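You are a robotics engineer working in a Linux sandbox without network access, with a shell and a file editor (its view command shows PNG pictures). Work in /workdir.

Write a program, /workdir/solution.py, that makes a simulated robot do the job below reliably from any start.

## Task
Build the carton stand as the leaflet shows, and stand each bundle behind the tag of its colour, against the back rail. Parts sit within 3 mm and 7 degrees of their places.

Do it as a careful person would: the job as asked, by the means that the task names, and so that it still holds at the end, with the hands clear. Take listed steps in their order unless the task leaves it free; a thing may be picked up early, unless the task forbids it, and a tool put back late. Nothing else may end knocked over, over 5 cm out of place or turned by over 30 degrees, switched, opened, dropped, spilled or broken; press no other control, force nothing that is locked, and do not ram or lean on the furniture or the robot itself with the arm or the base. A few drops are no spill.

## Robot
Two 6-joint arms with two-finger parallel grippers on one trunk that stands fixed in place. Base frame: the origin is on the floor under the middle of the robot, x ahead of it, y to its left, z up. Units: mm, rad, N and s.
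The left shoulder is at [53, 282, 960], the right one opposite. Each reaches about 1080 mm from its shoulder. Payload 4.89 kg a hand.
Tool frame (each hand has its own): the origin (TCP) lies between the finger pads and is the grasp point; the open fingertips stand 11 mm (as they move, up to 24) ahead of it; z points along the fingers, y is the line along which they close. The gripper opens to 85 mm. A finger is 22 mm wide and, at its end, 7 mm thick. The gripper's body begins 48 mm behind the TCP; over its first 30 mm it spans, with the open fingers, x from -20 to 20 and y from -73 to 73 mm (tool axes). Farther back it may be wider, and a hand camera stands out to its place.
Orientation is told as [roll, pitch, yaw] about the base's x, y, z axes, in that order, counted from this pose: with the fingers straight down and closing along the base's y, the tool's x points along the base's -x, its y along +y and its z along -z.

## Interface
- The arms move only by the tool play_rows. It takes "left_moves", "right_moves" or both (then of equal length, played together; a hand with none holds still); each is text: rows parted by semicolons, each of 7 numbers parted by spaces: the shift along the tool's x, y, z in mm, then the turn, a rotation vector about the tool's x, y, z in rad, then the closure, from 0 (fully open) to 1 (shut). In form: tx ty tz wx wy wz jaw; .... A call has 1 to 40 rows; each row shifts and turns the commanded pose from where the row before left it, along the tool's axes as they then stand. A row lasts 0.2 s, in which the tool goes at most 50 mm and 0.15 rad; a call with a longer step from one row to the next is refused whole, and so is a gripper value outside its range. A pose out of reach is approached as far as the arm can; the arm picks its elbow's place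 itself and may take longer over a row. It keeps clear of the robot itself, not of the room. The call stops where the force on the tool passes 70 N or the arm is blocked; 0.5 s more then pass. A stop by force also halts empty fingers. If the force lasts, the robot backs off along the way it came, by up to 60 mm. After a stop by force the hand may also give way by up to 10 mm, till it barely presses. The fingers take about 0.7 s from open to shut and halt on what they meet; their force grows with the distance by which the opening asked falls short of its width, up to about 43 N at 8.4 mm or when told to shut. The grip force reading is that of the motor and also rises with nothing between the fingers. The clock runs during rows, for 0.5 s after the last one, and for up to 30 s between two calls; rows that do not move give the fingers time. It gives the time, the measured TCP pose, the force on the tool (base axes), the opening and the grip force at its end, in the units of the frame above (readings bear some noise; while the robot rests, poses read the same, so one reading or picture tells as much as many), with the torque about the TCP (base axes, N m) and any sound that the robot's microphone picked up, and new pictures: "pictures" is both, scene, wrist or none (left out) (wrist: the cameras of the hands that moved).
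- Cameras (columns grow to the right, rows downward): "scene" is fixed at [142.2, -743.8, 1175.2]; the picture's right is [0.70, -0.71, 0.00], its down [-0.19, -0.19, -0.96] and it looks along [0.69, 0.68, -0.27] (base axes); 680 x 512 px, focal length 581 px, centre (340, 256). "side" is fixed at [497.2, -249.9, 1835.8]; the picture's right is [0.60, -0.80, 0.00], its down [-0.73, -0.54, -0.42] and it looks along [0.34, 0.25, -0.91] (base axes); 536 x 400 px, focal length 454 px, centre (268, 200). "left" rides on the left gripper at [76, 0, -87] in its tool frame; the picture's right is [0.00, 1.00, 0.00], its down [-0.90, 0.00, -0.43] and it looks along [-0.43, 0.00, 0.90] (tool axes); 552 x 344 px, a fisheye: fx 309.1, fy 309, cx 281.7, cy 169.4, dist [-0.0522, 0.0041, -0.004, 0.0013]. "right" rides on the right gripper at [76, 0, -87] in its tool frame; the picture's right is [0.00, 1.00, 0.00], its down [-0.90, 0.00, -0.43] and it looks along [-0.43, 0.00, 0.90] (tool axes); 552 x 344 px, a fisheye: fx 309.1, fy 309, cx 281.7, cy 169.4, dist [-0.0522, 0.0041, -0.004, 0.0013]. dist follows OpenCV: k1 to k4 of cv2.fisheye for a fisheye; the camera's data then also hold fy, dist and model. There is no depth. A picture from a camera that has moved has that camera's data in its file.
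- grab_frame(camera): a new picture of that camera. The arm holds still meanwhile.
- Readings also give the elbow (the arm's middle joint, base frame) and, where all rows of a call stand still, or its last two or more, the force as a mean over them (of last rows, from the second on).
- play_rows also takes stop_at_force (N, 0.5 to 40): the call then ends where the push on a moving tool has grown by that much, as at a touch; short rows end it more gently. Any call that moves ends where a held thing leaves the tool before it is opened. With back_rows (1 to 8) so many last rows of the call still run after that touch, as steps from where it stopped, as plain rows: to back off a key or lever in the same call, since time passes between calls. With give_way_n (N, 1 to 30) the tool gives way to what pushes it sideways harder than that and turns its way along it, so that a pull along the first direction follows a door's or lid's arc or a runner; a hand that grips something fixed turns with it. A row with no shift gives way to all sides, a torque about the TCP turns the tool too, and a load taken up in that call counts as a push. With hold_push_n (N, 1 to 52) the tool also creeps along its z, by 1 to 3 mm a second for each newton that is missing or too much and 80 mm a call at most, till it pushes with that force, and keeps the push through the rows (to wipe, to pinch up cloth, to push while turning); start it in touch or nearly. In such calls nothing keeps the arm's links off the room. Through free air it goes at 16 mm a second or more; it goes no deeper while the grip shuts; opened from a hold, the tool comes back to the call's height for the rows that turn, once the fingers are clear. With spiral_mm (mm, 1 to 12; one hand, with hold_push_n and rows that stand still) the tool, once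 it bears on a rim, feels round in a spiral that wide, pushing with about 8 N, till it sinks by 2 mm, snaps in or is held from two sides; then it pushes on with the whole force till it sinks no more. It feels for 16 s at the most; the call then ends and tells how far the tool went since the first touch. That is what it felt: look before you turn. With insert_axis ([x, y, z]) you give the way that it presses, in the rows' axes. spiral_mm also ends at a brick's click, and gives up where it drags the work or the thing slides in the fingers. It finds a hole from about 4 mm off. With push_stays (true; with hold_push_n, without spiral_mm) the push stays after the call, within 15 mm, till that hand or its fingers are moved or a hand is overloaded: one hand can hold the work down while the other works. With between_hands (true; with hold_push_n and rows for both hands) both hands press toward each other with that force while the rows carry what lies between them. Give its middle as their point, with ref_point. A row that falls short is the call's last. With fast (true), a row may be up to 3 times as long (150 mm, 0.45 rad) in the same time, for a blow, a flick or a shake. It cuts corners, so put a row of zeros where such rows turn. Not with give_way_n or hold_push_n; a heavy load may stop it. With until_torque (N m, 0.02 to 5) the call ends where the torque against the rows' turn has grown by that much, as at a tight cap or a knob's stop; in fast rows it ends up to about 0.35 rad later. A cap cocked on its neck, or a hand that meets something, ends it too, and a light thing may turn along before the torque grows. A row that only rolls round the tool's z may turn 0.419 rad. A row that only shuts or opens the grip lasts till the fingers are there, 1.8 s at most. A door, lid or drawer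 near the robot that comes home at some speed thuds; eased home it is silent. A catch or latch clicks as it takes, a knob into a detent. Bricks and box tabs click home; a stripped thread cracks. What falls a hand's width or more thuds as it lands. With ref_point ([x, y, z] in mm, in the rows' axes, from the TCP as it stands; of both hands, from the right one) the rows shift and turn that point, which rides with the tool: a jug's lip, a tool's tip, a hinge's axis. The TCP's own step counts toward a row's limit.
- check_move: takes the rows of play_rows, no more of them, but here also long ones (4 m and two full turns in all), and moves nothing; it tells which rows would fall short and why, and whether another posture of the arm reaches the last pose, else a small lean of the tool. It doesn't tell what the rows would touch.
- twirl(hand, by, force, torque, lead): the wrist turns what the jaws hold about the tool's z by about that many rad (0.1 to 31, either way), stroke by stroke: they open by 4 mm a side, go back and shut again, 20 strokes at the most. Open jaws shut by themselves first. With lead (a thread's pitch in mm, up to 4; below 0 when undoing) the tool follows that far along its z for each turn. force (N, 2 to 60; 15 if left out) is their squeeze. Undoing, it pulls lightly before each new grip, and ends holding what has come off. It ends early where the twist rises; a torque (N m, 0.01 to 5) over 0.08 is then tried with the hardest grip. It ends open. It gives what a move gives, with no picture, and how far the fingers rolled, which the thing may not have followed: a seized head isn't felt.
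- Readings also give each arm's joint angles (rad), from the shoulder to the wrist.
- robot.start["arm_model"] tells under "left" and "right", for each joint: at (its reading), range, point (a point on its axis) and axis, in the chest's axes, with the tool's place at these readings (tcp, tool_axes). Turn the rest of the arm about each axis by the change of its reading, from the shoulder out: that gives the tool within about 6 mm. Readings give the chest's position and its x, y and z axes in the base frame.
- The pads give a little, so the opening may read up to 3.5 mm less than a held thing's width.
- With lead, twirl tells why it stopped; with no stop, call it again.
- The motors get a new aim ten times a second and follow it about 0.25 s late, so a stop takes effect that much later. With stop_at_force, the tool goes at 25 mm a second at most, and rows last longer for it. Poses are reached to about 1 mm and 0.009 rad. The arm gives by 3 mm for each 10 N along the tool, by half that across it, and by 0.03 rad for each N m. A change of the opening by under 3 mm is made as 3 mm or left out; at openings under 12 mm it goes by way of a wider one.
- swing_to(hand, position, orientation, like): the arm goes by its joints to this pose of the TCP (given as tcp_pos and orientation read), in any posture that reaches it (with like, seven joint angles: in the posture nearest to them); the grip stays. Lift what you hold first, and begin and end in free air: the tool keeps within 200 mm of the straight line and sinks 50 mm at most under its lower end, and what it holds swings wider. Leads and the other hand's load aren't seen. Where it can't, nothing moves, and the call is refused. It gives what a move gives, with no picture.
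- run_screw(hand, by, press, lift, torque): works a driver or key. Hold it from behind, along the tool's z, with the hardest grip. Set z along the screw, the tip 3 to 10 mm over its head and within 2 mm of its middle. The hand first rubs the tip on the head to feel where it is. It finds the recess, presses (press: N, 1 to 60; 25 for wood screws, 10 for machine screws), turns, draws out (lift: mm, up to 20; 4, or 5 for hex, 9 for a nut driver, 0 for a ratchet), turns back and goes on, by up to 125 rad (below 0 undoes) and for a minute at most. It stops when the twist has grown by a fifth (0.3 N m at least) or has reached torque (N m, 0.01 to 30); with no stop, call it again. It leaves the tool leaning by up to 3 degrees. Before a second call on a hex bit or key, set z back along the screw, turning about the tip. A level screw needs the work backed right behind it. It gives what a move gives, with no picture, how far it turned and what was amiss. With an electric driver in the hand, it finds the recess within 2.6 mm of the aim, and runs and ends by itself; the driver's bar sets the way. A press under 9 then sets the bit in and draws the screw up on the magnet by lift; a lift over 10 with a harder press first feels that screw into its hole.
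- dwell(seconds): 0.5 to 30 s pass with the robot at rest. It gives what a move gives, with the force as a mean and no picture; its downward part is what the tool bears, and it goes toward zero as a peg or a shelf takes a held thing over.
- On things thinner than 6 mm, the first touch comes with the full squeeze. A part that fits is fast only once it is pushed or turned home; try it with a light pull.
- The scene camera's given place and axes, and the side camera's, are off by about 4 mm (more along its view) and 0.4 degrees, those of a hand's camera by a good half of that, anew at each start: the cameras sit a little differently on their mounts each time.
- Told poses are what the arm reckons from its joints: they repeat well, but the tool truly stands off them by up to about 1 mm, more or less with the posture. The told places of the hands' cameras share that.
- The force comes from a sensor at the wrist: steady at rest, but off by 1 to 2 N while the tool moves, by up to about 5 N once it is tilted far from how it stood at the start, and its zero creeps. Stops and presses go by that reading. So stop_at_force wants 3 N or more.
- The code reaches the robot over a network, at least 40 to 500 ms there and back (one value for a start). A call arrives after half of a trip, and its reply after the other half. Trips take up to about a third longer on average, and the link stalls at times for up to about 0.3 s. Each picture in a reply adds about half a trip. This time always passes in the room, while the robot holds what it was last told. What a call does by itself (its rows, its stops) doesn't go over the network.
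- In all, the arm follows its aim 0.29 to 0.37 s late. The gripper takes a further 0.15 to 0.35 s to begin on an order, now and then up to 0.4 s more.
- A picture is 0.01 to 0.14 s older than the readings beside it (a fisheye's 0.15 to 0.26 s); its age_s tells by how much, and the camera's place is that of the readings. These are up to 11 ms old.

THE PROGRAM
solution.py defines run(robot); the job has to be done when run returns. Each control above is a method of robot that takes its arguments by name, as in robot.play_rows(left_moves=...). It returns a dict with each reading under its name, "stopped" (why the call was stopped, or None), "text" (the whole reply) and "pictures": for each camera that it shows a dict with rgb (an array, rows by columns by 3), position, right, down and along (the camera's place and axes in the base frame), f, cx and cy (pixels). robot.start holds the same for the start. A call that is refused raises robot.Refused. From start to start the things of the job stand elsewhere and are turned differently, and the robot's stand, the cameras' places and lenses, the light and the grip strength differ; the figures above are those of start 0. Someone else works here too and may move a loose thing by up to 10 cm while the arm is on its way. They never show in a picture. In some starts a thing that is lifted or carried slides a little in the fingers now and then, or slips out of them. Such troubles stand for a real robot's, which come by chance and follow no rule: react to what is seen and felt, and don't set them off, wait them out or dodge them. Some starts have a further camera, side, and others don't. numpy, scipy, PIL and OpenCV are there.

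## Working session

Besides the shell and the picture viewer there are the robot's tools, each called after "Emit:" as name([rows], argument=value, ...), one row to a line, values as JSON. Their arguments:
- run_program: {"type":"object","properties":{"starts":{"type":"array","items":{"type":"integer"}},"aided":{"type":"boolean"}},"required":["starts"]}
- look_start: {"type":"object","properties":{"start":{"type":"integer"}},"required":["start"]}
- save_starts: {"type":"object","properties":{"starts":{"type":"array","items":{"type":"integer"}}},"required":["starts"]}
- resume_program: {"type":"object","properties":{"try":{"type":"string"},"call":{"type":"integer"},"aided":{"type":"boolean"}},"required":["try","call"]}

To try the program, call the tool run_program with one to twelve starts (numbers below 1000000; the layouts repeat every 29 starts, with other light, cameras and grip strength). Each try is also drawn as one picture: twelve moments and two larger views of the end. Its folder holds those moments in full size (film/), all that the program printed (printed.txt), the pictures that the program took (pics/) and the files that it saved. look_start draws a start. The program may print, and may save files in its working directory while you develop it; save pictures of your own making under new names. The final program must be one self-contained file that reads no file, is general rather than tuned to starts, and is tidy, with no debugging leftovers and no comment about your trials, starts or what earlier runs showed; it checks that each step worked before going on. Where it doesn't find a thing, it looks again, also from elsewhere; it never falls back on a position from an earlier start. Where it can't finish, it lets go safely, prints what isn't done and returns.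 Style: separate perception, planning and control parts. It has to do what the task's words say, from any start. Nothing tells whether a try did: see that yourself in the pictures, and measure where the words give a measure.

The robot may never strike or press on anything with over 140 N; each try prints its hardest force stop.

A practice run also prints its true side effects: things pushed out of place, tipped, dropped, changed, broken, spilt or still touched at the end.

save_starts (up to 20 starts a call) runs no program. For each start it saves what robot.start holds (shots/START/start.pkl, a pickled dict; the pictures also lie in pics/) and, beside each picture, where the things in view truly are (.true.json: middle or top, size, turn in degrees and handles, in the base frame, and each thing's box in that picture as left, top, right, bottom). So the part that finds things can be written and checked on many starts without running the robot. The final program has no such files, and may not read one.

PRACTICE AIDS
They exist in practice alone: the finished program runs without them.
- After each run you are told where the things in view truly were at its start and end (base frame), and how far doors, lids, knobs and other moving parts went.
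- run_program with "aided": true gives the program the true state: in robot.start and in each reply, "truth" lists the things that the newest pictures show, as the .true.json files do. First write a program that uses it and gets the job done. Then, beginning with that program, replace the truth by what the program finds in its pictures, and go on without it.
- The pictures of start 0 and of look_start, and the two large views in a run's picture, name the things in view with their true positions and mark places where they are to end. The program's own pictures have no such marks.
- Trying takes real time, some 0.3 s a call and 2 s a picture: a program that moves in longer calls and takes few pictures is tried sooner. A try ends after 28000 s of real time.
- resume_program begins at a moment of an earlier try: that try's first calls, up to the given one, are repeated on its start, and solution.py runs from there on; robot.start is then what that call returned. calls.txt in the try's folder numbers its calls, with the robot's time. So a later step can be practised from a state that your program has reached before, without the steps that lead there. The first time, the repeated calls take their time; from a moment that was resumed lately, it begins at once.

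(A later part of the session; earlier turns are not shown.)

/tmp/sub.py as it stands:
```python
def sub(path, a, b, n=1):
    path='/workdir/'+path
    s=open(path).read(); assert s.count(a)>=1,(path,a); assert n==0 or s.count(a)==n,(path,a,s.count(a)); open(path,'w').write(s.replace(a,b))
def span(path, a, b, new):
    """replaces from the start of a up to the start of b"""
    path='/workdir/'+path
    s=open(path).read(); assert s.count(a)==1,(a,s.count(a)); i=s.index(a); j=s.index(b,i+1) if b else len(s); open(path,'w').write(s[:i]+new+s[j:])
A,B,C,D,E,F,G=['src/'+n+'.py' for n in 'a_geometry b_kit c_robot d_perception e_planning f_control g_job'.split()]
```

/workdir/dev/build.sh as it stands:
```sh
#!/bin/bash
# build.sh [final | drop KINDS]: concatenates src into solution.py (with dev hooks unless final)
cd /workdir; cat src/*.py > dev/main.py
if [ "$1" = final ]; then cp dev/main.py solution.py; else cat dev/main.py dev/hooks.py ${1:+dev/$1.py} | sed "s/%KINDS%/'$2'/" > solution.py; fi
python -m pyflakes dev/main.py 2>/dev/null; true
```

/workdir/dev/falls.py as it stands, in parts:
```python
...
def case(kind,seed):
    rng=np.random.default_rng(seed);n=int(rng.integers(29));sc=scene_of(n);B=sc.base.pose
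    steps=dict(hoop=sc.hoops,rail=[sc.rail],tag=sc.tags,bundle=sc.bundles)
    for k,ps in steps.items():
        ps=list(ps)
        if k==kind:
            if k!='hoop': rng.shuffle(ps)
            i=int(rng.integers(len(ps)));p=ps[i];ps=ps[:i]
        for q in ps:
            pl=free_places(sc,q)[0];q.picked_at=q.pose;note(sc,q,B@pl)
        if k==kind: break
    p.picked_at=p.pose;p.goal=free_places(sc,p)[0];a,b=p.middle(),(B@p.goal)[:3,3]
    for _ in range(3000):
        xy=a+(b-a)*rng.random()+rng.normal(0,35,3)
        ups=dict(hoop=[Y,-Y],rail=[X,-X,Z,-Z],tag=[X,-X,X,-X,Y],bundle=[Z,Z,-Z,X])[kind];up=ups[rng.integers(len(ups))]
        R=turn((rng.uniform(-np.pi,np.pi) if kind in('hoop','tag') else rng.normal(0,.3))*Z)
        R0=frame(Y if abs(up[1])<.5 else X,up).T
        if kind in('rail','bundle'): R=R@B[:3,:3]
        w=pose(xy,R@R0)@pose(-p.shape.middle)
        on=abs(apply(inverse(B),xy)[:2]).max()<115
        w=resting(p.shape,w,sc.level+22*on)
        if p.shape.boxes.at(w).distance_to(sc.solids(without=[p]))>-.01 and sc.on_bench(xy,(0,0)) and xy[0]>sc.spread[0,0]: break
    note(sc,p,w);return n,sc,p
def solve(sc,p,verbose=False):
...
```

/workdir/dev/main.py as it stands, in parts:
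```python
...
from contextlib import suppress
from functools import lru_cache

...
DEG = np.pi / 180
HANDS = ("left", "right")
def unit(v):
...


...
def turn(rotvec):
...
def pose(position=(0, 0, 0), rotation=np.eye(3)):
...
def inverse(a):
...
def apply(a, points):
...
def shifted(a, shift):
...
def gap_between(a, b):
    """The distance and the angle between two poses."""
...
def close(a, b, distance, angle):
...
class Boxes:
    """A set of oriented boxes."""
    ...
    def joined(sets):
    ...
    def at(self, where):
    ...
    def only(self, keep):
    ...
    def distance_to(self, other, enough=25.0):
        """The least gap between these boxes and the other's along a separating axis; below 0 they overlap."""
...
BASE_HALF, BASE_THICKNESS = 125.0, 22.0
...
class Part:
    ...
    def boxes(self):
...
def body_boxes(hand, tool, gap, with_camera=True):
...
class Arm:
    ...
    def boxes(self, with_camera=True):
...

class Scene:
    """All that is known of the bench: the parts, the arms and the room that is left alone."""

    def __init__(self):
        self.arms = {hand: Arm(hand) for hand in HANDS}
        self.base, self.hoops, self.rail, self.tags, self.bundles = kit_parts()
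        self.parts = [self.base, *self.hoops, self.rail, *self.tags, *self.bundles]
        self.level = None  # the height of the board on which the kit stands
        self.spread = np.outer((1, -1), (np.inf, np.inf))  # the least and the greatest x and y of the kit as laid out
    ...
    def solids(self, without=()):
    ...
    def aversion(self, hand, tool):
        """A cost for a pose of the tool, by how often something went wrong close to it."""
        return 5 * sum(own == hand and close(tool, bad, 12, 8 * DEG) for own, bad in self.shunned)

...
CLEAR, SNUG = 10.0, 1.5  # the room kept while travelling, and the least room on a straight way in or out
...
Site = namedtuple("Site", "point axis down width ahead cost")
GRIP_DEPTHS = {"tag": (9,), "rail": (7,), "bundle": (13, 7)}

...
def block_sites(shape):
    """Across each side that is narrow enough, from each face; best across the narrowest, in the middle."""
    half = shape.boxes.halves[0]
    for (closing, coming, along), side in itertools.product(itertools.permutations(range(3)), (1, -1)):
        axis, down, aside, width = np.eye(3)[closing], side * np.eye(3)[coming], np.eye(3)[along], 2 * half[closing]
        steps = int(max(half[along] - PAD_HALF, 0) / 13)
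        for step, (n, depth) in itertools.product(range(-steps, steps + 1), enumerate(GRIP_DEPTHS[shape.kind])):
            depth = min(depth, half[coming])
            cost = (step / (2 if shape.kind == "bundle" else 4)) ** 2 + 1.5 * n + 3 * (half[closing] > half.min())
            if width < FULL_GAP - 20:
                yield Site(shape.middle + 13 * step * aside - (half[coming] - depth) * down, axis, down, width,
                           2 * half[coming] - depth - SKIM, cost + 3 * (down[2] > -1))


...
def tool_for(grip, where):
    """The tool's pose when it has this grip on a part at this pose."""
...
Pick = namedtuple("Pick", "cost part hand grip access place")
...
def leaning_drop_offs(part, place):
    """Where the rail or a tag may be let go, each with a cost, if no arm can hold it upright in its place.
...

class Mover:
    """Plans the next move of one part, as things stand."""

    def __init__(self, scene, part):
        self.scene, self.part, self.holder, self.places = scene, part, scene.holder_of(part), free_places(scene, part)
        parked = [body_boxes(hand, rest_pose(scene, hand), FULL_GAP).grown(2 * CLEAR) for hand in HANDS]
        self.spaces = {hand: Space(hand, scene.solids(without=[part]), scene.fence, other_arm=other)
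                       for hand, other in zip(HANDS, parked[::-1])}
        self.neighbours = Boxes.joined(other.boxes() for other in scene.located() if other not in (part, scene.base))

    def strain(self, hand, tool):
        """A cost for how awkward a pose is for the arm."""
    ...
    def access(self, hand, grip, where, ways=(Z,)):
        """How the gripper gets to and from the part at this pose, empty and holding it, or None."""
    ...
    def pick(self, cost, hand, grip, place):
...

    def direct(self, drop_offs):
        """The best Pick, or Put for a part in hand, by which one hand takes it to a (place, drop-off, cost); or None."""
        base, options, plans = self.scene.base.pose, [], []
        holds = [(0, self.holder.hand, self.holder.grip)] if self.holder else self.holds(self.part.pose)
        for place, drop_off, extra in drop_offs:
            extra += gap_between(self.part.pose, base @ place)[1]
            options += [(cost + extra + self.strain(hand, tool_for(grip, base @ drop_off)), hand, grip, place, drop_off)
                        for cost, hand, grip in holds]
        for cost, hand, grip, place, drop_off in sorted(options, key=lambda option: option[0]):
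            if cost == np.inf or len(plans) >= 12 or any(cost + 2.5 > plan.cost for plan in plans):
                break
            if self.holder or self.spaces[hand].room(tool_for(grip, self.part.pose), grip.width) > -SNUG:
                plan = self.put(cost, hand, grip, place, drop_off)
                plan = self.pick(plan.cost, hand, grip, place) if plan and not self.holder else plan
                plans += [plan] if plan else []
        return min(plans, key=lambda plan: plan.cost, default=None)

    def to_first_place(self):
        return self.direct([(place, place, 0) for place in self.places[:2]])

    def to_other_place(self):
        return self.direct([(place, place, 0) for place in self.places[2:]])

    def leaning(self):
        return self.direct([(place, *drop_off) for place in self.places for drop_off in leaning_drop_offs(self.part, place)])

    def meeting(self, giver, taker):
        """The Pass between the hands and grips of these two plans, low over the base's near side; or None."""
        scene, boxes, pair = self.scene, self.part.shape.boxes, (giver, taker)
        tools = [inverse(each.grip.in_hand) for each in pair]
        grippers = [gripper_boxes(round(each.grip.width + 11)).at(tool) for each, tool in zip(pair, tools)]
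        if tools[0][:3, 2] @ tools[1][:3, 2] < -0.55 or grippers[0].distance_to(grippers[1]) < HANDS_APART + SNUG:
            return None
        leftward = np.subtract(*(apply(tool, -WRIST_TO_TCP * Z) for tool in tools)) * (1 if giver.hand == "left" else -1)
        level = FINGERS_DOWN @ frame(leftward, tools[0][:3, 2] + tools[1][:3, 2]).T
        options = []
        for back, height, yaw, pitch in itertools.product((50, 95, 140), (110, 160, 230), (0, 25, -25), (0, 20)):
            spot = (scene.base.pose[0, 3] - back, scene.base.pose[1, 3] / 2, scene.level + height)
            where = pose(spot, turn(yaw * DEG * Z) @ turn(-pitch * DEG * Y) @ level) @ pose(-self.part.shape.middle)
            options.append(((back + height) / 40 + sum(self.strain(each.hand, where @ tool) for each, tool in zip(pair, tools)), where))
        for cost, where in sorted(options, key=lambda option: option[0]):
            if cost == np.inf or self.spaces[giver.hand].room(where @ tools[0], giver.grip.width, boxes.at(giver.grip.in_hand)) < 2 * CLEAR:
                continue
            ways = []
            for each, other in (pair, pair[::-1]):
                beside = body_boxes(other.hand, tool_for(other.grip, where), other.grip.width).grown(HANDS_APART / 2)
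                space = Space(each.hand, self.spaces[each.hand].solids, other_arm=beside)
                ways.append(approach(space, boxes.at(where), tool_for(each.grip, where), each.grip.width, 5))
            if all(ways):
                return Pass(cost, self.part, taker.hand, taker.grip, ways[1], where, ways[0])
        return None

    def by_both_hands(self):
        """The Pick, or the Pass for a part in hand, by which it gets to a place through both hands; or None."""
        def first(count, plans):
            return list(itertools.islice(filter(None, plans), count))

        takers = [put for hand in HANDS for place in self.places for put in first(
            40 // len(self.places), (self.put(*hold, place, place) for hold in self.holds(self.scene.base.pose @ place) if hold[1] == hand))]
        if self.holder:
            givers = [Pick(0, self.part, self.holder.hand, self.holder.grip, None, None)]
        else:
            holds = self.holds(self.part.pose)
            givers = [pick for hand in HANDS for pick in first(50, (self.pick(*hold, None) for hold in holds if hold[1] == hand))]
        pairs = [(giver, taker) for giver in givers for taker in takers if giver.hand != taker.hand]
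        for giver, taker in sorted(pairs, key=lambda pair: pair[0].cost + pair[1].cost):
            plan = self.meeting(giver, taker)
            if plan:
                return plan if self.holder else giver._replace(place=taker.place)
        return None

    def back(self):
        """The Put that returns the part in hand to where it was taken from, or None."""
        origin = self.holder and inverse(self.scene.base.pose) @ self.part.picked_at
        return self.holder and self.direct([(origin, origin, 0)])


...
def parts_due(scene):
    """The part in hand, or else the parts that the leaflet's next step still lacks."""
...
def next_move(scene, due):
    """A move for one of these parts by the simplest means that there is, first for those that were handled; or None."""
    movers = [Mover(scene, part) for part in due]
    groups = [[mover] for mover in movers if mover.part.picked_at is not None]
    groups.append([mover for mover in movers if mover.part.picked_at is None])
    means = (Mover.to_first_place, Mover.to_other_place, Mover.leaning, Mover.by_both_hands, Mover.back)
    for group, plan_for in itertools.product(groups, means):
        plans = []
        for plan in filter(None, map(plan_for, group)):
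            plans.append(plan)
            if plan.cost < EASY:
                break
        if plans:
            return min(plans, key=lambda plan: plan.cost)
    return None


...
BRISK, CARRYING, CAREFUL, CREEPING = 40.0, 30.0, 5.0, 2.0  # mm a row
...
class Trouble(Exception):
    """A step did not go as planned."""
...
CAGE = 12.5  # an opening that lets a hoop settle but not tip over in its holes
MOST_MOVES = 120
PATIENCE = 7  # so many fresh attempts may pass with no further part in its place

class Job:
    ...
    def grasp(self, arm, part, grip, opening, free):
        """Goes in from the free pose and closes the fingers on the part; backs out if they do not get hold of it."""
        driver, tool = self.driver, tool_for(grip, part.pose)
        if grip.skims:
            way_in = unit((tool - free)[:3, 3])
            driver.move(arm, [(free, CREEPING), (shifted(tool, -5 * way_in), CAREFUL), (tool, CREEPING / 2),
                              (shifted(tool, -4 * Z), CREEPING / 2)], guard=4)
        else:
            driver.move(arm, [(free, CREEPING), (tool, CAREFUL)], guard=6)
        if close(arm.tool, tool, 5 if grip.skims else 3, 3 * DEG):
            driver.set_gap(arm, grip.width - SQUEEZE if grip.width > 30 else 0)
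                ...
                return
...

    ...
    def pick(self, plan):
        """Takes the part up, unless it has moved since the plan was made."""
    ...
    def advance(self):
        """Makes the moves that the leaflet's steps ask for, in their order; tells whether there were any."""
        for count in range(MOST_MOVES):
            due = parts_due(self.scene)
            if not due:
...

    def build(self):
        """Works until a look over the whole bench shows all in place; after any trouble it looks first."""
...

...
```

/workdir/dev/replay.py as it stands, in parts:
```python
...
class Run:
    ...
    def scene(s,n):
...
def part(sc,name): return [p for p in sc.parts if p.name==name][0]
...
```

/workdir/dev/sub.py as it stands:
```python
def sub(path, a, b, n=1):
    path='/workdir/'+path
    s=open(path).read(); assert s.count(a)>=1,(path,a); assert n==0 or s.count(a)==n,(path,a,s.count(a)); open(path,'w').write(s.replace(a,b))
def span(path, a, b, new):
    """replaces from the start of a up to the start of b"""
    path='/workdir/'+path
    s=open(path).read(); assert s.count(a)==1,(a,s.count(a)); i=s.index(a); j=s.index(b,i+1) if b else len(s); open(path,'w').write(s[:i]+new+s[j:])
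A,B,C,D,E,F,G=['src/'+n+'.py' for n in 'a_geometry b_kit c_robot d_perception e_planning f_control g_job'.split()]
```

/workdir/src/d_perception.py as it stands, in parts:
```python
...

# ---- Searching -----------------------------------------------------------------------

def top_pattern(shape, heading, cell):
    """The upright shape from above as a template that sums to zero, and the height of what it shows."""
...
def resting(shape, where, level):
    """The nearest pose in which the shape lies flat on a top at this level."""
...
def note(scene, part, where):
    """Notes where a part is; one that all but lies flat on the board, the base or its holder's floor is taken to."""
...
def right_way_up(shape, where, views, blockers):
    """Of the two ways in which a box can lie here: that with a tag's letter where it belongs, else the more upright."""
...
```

View /workdir/dev/a.png

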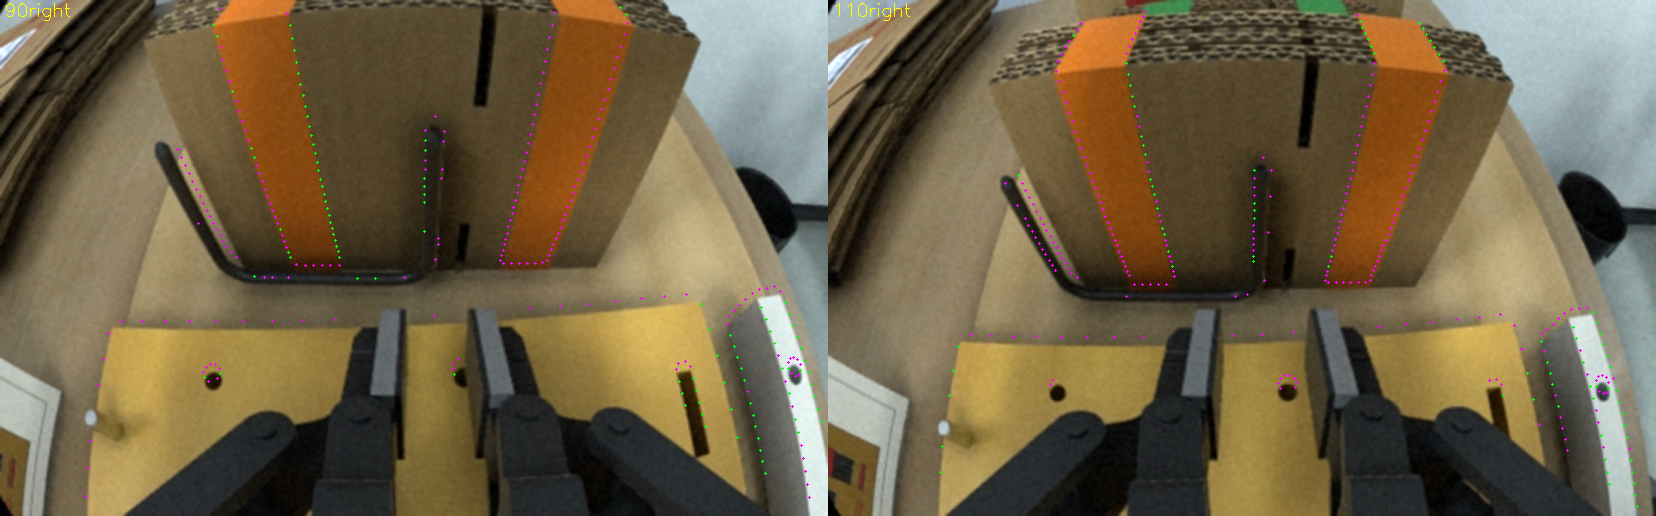

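```bash
cd /workdir/dev; cat > /tmp/p.py <<'EOF'
from sub import *
sub(A,"from functools import lru_cache","from functools import cached_property, lru_cache")
span(E,"    def direct(self, drop_offs):","    def meeting(self",'''    def direct(self, drop_offs):
        """The best Pick, or Put for a part in hand, by which one hand takes it to a (place, drop-off, cost); or None."""
        base, options, plans = self.scene.base.pose, [], []
        holds = [(0, self.holder.hand, self.holder.grip)] if self.holder else self.holds(self.part.pose)
        for place, drop_off, extra in drop_offs:
            extra += gap_between(self.part.pose, base @ place)[1]
            options += [(cost + extra + self.strain(hand, tool_for(grip, base @ drop_off)), hand, grip, place, drop_off)
                        for cost, hand, grip in holds]
        for cost, hand, grip, place, drop_off in sorted(options, key=lambda option: option[0]):
            if cost == np.inf or len(plans) >= 12 or any(cost + 2.5 > plan.cost for plan in plans):
                break
            if self.holder or self.spaces[hand].room(tool_for(grip, self.part.pose), grip.width) > -SNUG:
                plan = self.put(cost, hand, grip, place, drop_off)
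                plan = self.pick(plan.cost, hand, grip, place) if plan and not self.holder else plan
                plans += [plan] if plan else []
        return min(plans, key=lambda plan: plan.cost, default=None)

    def to_first_place(self):
        return self.direct(self.upright[:2])

    def to_other_place(self):
        return self.direct(self.upright[2:])

    def leaning(self):
        return self.direct(self.aslant)

    @cached_property
    def givers(self):
        """The best Picks of each hand, whatever may follow; for a part in hand, the grip as it is."""
        if self.holder:
            return [Pick(0, self.part, self.holder.hand, self.holder.grip, None, None)]
        holds = self.holds(self.part.pose)
        picks = [filter(None, (self.pick(*hold, self.places[0]) for hold in holds if hold[1] == hand)) for hand in (*HANDS,)]
        return sorted((pick for hand in HANDS for pick in itertools.islice(
            filter(None, (self.pick(*hold, self.places[0]) for hold in holds if hold[1] == hand)), 50)), key=lambda pick: pick.cost)

    @cached_property
    def takers(self):
        """The best Puts of each hand, each with another grip, however the part may get into that grip."""
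        puts = {hand: {} for hand in HANDS}
        for drop_offs in (self.upright, self.aslant):
            options = [(cost + extra, hand, grip, place, drop_off) for place, drop_off, extra in drop_offs
                       for cost, hand, grip in self.holds(self.scene.base.pose @ drop_off)]
            for cost, hand, grip, place, drop_off in sorted(options, key=lambda option: option[0]):
                if len(puts[hand]) < 40 and id(grip) not in puts[hand]:
                    put = self.put(cost, hand, grip, place, drop_off)
                    puts[hand].update({id(grip): put} if put else {})
            if any(puts.values()):
                break
        return [put for own in puts.values() for put in own.values()]

''')
sub(E,"        picks = [filter(None, (self.pick(*hold, self.places[0]) for hold in holds if hold[1] == hand)) for hand in (*HANDS,)]\n","")
span(E,"        def first(count, plans):","        for giver, taker in sorted(pairs","""        pairs = [(giver, taker) for giver in self.givers for taker in self.takers if giver.hand != taker.hand]
""")
sub(E,"    def back(self):",'''    def aside(self):
        """The Pick, or Put for a part in hand, by which it is laid down in the open, best where one hand can finish; or None."""
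        def gets_at(plan, where):
            return self.strain(plan.hand, tool_for(plan.grip, where)) < SHUNNED and self.access(plan.hand, plan.grip, where)

        plans = []
        for where in resting_poses(self.scene, self.part, self.part.picked_at if self.holder else self.part.pose)[:120]:
            giver, spot = next((giver for giver in self.givers if gets_at(giver, where)), None), inverse(self.scene.base.pose) @ where
            if giver:
                plans.append(self.put(0, giver.hand, giver.grip, spot, spot) if self.holder else giver)
                if any(gets_at(taker, where) for taker in self.takers):
                    return plans[-1]
        return plans[0] if plans else None

    def back(self):''')
sub(E,"class Mover:",'''def resting_poses(scene, part, lying):
    """Poses in which the part could be laid down on the base or the board, the same side up as in this one; roomiest first."""
    shape, base, rated = part.shape, scene.base, []
    lying = pose(rotation=resting(shape, lying, 0)[:3, :3]) @ pose(-shape.middle)
    round_base = Boxes.joined([scene.solids(without=[part, base]), base.boxes().only(slice(1, None))])
    round_board = scene.solids(without=[part])
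    for x, y, heading in itertools.product(*(np.arange(*ends, 20) for ends in scene.spread.T), np.arange(0, 360, 30) * DEG):
        where = pose((x, y, 0), turn(heading * Z)) @ lying
        corners = shape.boxes.at(where).corners().reshape(-1, 3)
        if (np.clip(corners[:, :2], *scene.spread) == corners[:, :2]).all():
            on_base = abs(apply(inverse(base.pose), corners)[:, :2]).max() < BASE_HALF
            where[2, 3] += scene.level + on_base * BASE_THICKNESS - corners[:, 2].min()
            room = shape.boxes.at(where).distance_to(round_base if on_base else round_board, enough=70)
            rated += [(np.hypot(x - base.pose[0, 3], y) / 10 + 30 * (not on_base) - room, where)] if room > CLEAR else []
    return [where for _, where in sorted(rated, key=lambda pair: pair[0])]


class Mover:''')
sub(E,"""        parked = [body_boxes(hand, rest_pose""","""        self.upright = [(place, place, n // 2 / 4) for n, place in enumerate(self.places)]
        self.aslant = [(place, *drop_off) for place in self.places for drop_off in leaning_drop_offs(part, place)]
        parked = [body_boxes(hand, rest_pose""")
sub(E,"Mover.by_both_hands, Mover.back)","Mover.by_both_hands, Mover.aside, Mover.back)")
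sub(C,"        return 5 * sum(own == hand","        return SHUNNED * sum(own == hand")
sub(C,"class Scene:","SHUNNED = 5.0  # the cost of going again where something went wrong\n\n\nclass Scene:")
sub(C,"-----------------------------------------------------------------------\n\nSHUNNED","-----------------------------------------------------------------------\n\nSHUNNED")
sub(G,"""            way_in = unit((tool - free)[:3, 3])
""","""            way_in, down = unit((tool - free)[:3, 3]), (part.pose @ grip.site)[:3, 2]
""")
sub(G,"(shifted(tool, -4 * Z), CREEPING / 2)], guard=4)","(shifted(tool, 5 * down), CREEPING / 2)], guard=4)")
sub(G,"if close(arm.tool, tool, 5 if grip.skims else 3, 3 * DEG):","if close(arm.tool, tool, 6.5 if grip.skims else 3, 3 * DEG):")
sub(G,"MOST_MOVES = 120\n","MOST_MOVES = 12  # for one part\n")
span(G,"        for count in range(MOST_MOVES):","    def build(self)",'''        moves = []
        while due := parts_due(self.scene):
            plan = next_move(self.scene, due)
            if plan is None or moves.count(plan.part) == MOST_MOVES:
                raise Trouble(f"no hand gets the {(plan.part if plan else due[0]).name} to its place")
            moves.append(plan.part)
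            {Pick: self.pick, Pass: self.hand_over, Put: self.put}[type(plan)](plan)
        return bool(moves)

''')
sub('dev/falls.py',"    note(sc,p,w);return","    if kind in('rail','bundle'): w=right_way_up(p.shape,w,[],None)\n    note(sc,p,w);return")
sub('dev/falls.py',"xy[0]>sc.spread[0,0]: break","xy[0]>sc.spread[0,0] and not(kind=='rail' and -40<apply(inverse(B),xy)[0]<80): break")
EOF
PYTHONPATH=. python /tmp/p.py && ./build.sh; python --version; export OMP_NUM_THREADS=1; (python falls.py rail 0 20; python falls.py bundle 10;python falls.py bundle 14) > f1.txt 2>&1 & (for s in 21 22 25; do python falls.py tag $s; done; python falls.py hoop 0 12); wait; cat f1.txt
```

```text
Python 3.13.15
PICK red tag       right cost 14.8 site [ 0.  0. 12.] w34 skim tilt 10 roll   75 str 726 room 1.7 open 39 at [827. -82. 806.]
PUT  red tag       right cost  7.1 site [ 0.  0. 12.] w34 skim tilt 10 roll   97 str 675 room 1.7 open 52 lean 90
PICK red tag       right cost 26.2 site [ 0.  0. 38.] w34 skim tilt 30 roll  -74 str 712 room 1.7 open 52 at [ 799. -178.  807.]
PUT  red tag       right cost  8.2 site [ 0.  0. 38.] w34 skim tilt 60 roll    5 str 487 room 3.0 open 52 lean 0
21 L 8 red tag seated 9 uv [-73.  54.   3.] up [1. 0. 0.] yaw 123 True ['Pick~', 'Put', 'Pick~', 'Put'] 39s
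tag {'Pick~ Put Pick~ Put': 1}
PICK green tag     right cost 13.1 site [ 0.  0. 25.] w50 skim tilt  0 roll  -16 str 754 room 1.7 open 68 at [842. -61. 803.]
PUT  green tag     right cost  7.1 site [ 0.  0. 25.] w50 skim tilt  0 roll  -74 str 727 room 1.7 open 68 lean 90
PICK green tag     right cost 36.8 site [ 0.  0. 38.] w34 skim tilt 10 roll   15 str 783 room 1.7 open 52 at [820. -47. 806.]
PUT  green tag     right cost 22.1 site [ 0.  0. 38.] w34 skim tilt 68 roll    9 str 572 room 2.0 open 39 lean 12
22 L 22 green tag seated 10 uv [-58.  76.   3.] up [1. 0. 0.] yaw -60 True ['Pick~', 'Put', 'Pick~', 'Put'] 39s
tag {'Pick~ Put Pick~ Put': 1}
PICK blue tag      right cost 19.0 site [ 0.  0. 25.] w50 skim tilt 60 roll -139 str 669 room 1.9 open 68 at [674. 152. 780.]
PUT  blue tag      right cost  6.1 site [ 0.  0. 25.] w50 skim tilt 60 roll -150 str 581 room 2.0 open 68 lean 90
PICK blue tag      left  cost 14.5 site [ 0.  8. 38.] w 6 tilt 50 roll  -79 str 637 room 9.0 open 24 at [731.  25. 814.]
PUT  blue tag      left  cost  8.5 site [ 0.  8. 38.] w 6 tilt 40 roll -130 str 800 room 2.5 open 24 lean 0
tag {'Pick~ Put Pick Put': 1}
hoop {'Pick~ Pass Put': 8, 'Pick~ Put': 4}
11 L 3 back rail seated 5 uv [-147.   28.   -8.] up [0. 0. 1.] yaw 178 False [] 25s
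17 L 21 back rail seated 5 uv [-141.   21.   -8.] up [-0.  0.  1.] yaw -180 False [] 6s
rail {'Pick Put': 7, 'Pick Pass Put': 10, 'Pick Put Pick Pass Put': 1, 'FAIL': 2}
PICK blue bundle   right cost  3.1 site [26.  0. 97.] w34 tilt 30 roll  -30 str 577 room 7.6 open 52 at [ 849. -458.  867.]
PUT  blue bundle   right cost  1.6 site [26.  0. 97.] w34 tilt 30 roll  -23 str 584 room 7.6 open 52 lean 90
PICK blue bundle   right cost  2.4 site [ 0.  0. 97.] w34 tilt 40 roll  -22 str 553 room 8.1 open 52 at [ 857. -381.  840.]
PUT  blue bundle   right cost  1.5 site [ 0.  0. 97.] w34 tilt 40 roll  -22 str 553 room 8.1 open 52 lean 90
PICK blue bundle   right cost  2.4 site [ 0.  0. 97.] w34 tilt 40 roll  -22 str 553 room 8.1 open 52 at [ 857. -381.  840.]
PUT  blue bundle   right cost  1.5 site [ 0.  0. 97.] w34 tilt 40 roll  -22 str 553 room 8.1 open 52 lean 90
PICK blue bundle   right cost  2.4 site [ 0.  0. 97.] w34 tilt 40 roll  -22 str 553 room 8.1 open 52 at [ 857. -381.  840.]
PUT  blue bundle   right cost  1.5 site [ 0.  0. 97.] w34 tilt 40 roll  -22 str 553 room 8.1 open 52 lean 90
PICK blue bundle   right cost  2.4 site [ 0.  0. 97.] w34 tilt 40 roll  -22 str 553 room 8.1 open 52 at [ 857. -381.  840.]
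10 L 22 blue bundle seated 13 uv [ -11. -309.   50.] up [1. 0. 0.] yaw -165 False ['Pick', 'Put', 'Pick', 'Put', 'Pick', 'Put', 'Pick', 'Put', 'Pick'] 35s
bundle {'FAIL': 1}
NONE
14 L 4 green bundle seated 10 uv [  29. -221.   40.] up [1. 0. 0.] yaw -173 False [] 2s
bundle {'FAIL': 1}
```

```bash
cd /workdir/dev; cat > /tmp/p.py <<'EOF'
from sub import *
sub(E,'''GRIP_DEPTHS = {"tag": (9,), "rail": (7,), "bundle": (13, 7)}''','''GRIP_DEPTHS = {"tag": {9: 0}, "rail": {7: 0, -1: 8, -7: 20}, "bundle": {13: 0, 7: 1.5}}  # of the pads' middle, and their costs''')
sub(E,"for step, (n, depth) in itertools.product(range(-steps, steps + 1), enumerate(GRIP_DEPTHS[shape.kind])):","for step, (depth, cost) in itertools.product(range(-steps, steps + 1), GRIP_DEPTHS[shape.kind].items()):")
sub(E,'''cost = (step / (2 if shape.kind == "bundle" else 4)) ** 2 + 1.5 * n + 3 *''','''cost += (step / (2 if shape.kind == "bundle" else 4)) ** 2 + 3 *''')
EOF
PYTHONPATH=. python /tmp/p.py && ./build.sh drop "hoop rail tag bundle"; export OMP_NUM_THREADS=1; (python falls.py rail 11;python falls.py rail 17; python fake.py 9 13) > f1.txt 2>&1 & python fake.py 20 21 22 23 0; wait; cat f1.txt
```

```text
20 True sim 631 calls 199 pics 93 parks 11 cpu 24 slow 3.3 []
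21 True sim 614 calls 198 pics 93 parks 12 cpu 28 slow 4.0 []
22 True sim 625 calls 199 pics 93 parks 10 cpu 23 slow 3.5 ['PUT  back rail     right lean 12']
23 True sim 560 calls 191 pics 93 parks 6 cpu 23 slow 4.0 ['PUT  back rail     left  lean 10']
0 True sim 623 calls 200 pics 93 parks 10 cpu 23 slow 3.4 ['PUT  back rail     right lean 14']
PICK back rail     right cost 22.1 site [ 0. 91. 29.] w18 tilt  0 roll  -72 str 567 room 1.8 open 29 at [652. -98. 800.]
PUT  back rail     right cost  4.4 site [ 0. 91. 29.] w18 tilt  0 roll  -80 str 802 room 3.5 open 25 lean 0
rail {'Pick Put': 1}
PICK back rail     right cost 29.9 site [ 0. 39. 35.] w18 tilt  0 roll  -75 str 573 room 2.0 open 36 at [ 660. -101.  806.]
PUT  back rail     right cost  3.2 site [ 0. 39. 35.] w18 tilt  0 roll  -80 str 803 room 5.5 open 29 lean 0
rail {'Pick Put': 1}
9 True sim 657 calls 200 pics 93 parks 13 cpu 31 slow 4.5 []
13 True sim 677 calls 203 pics 93 parks 15 cpu 29 slow 2.2 ['PUT  red tag       right4 lean 8', 'wind1']
```

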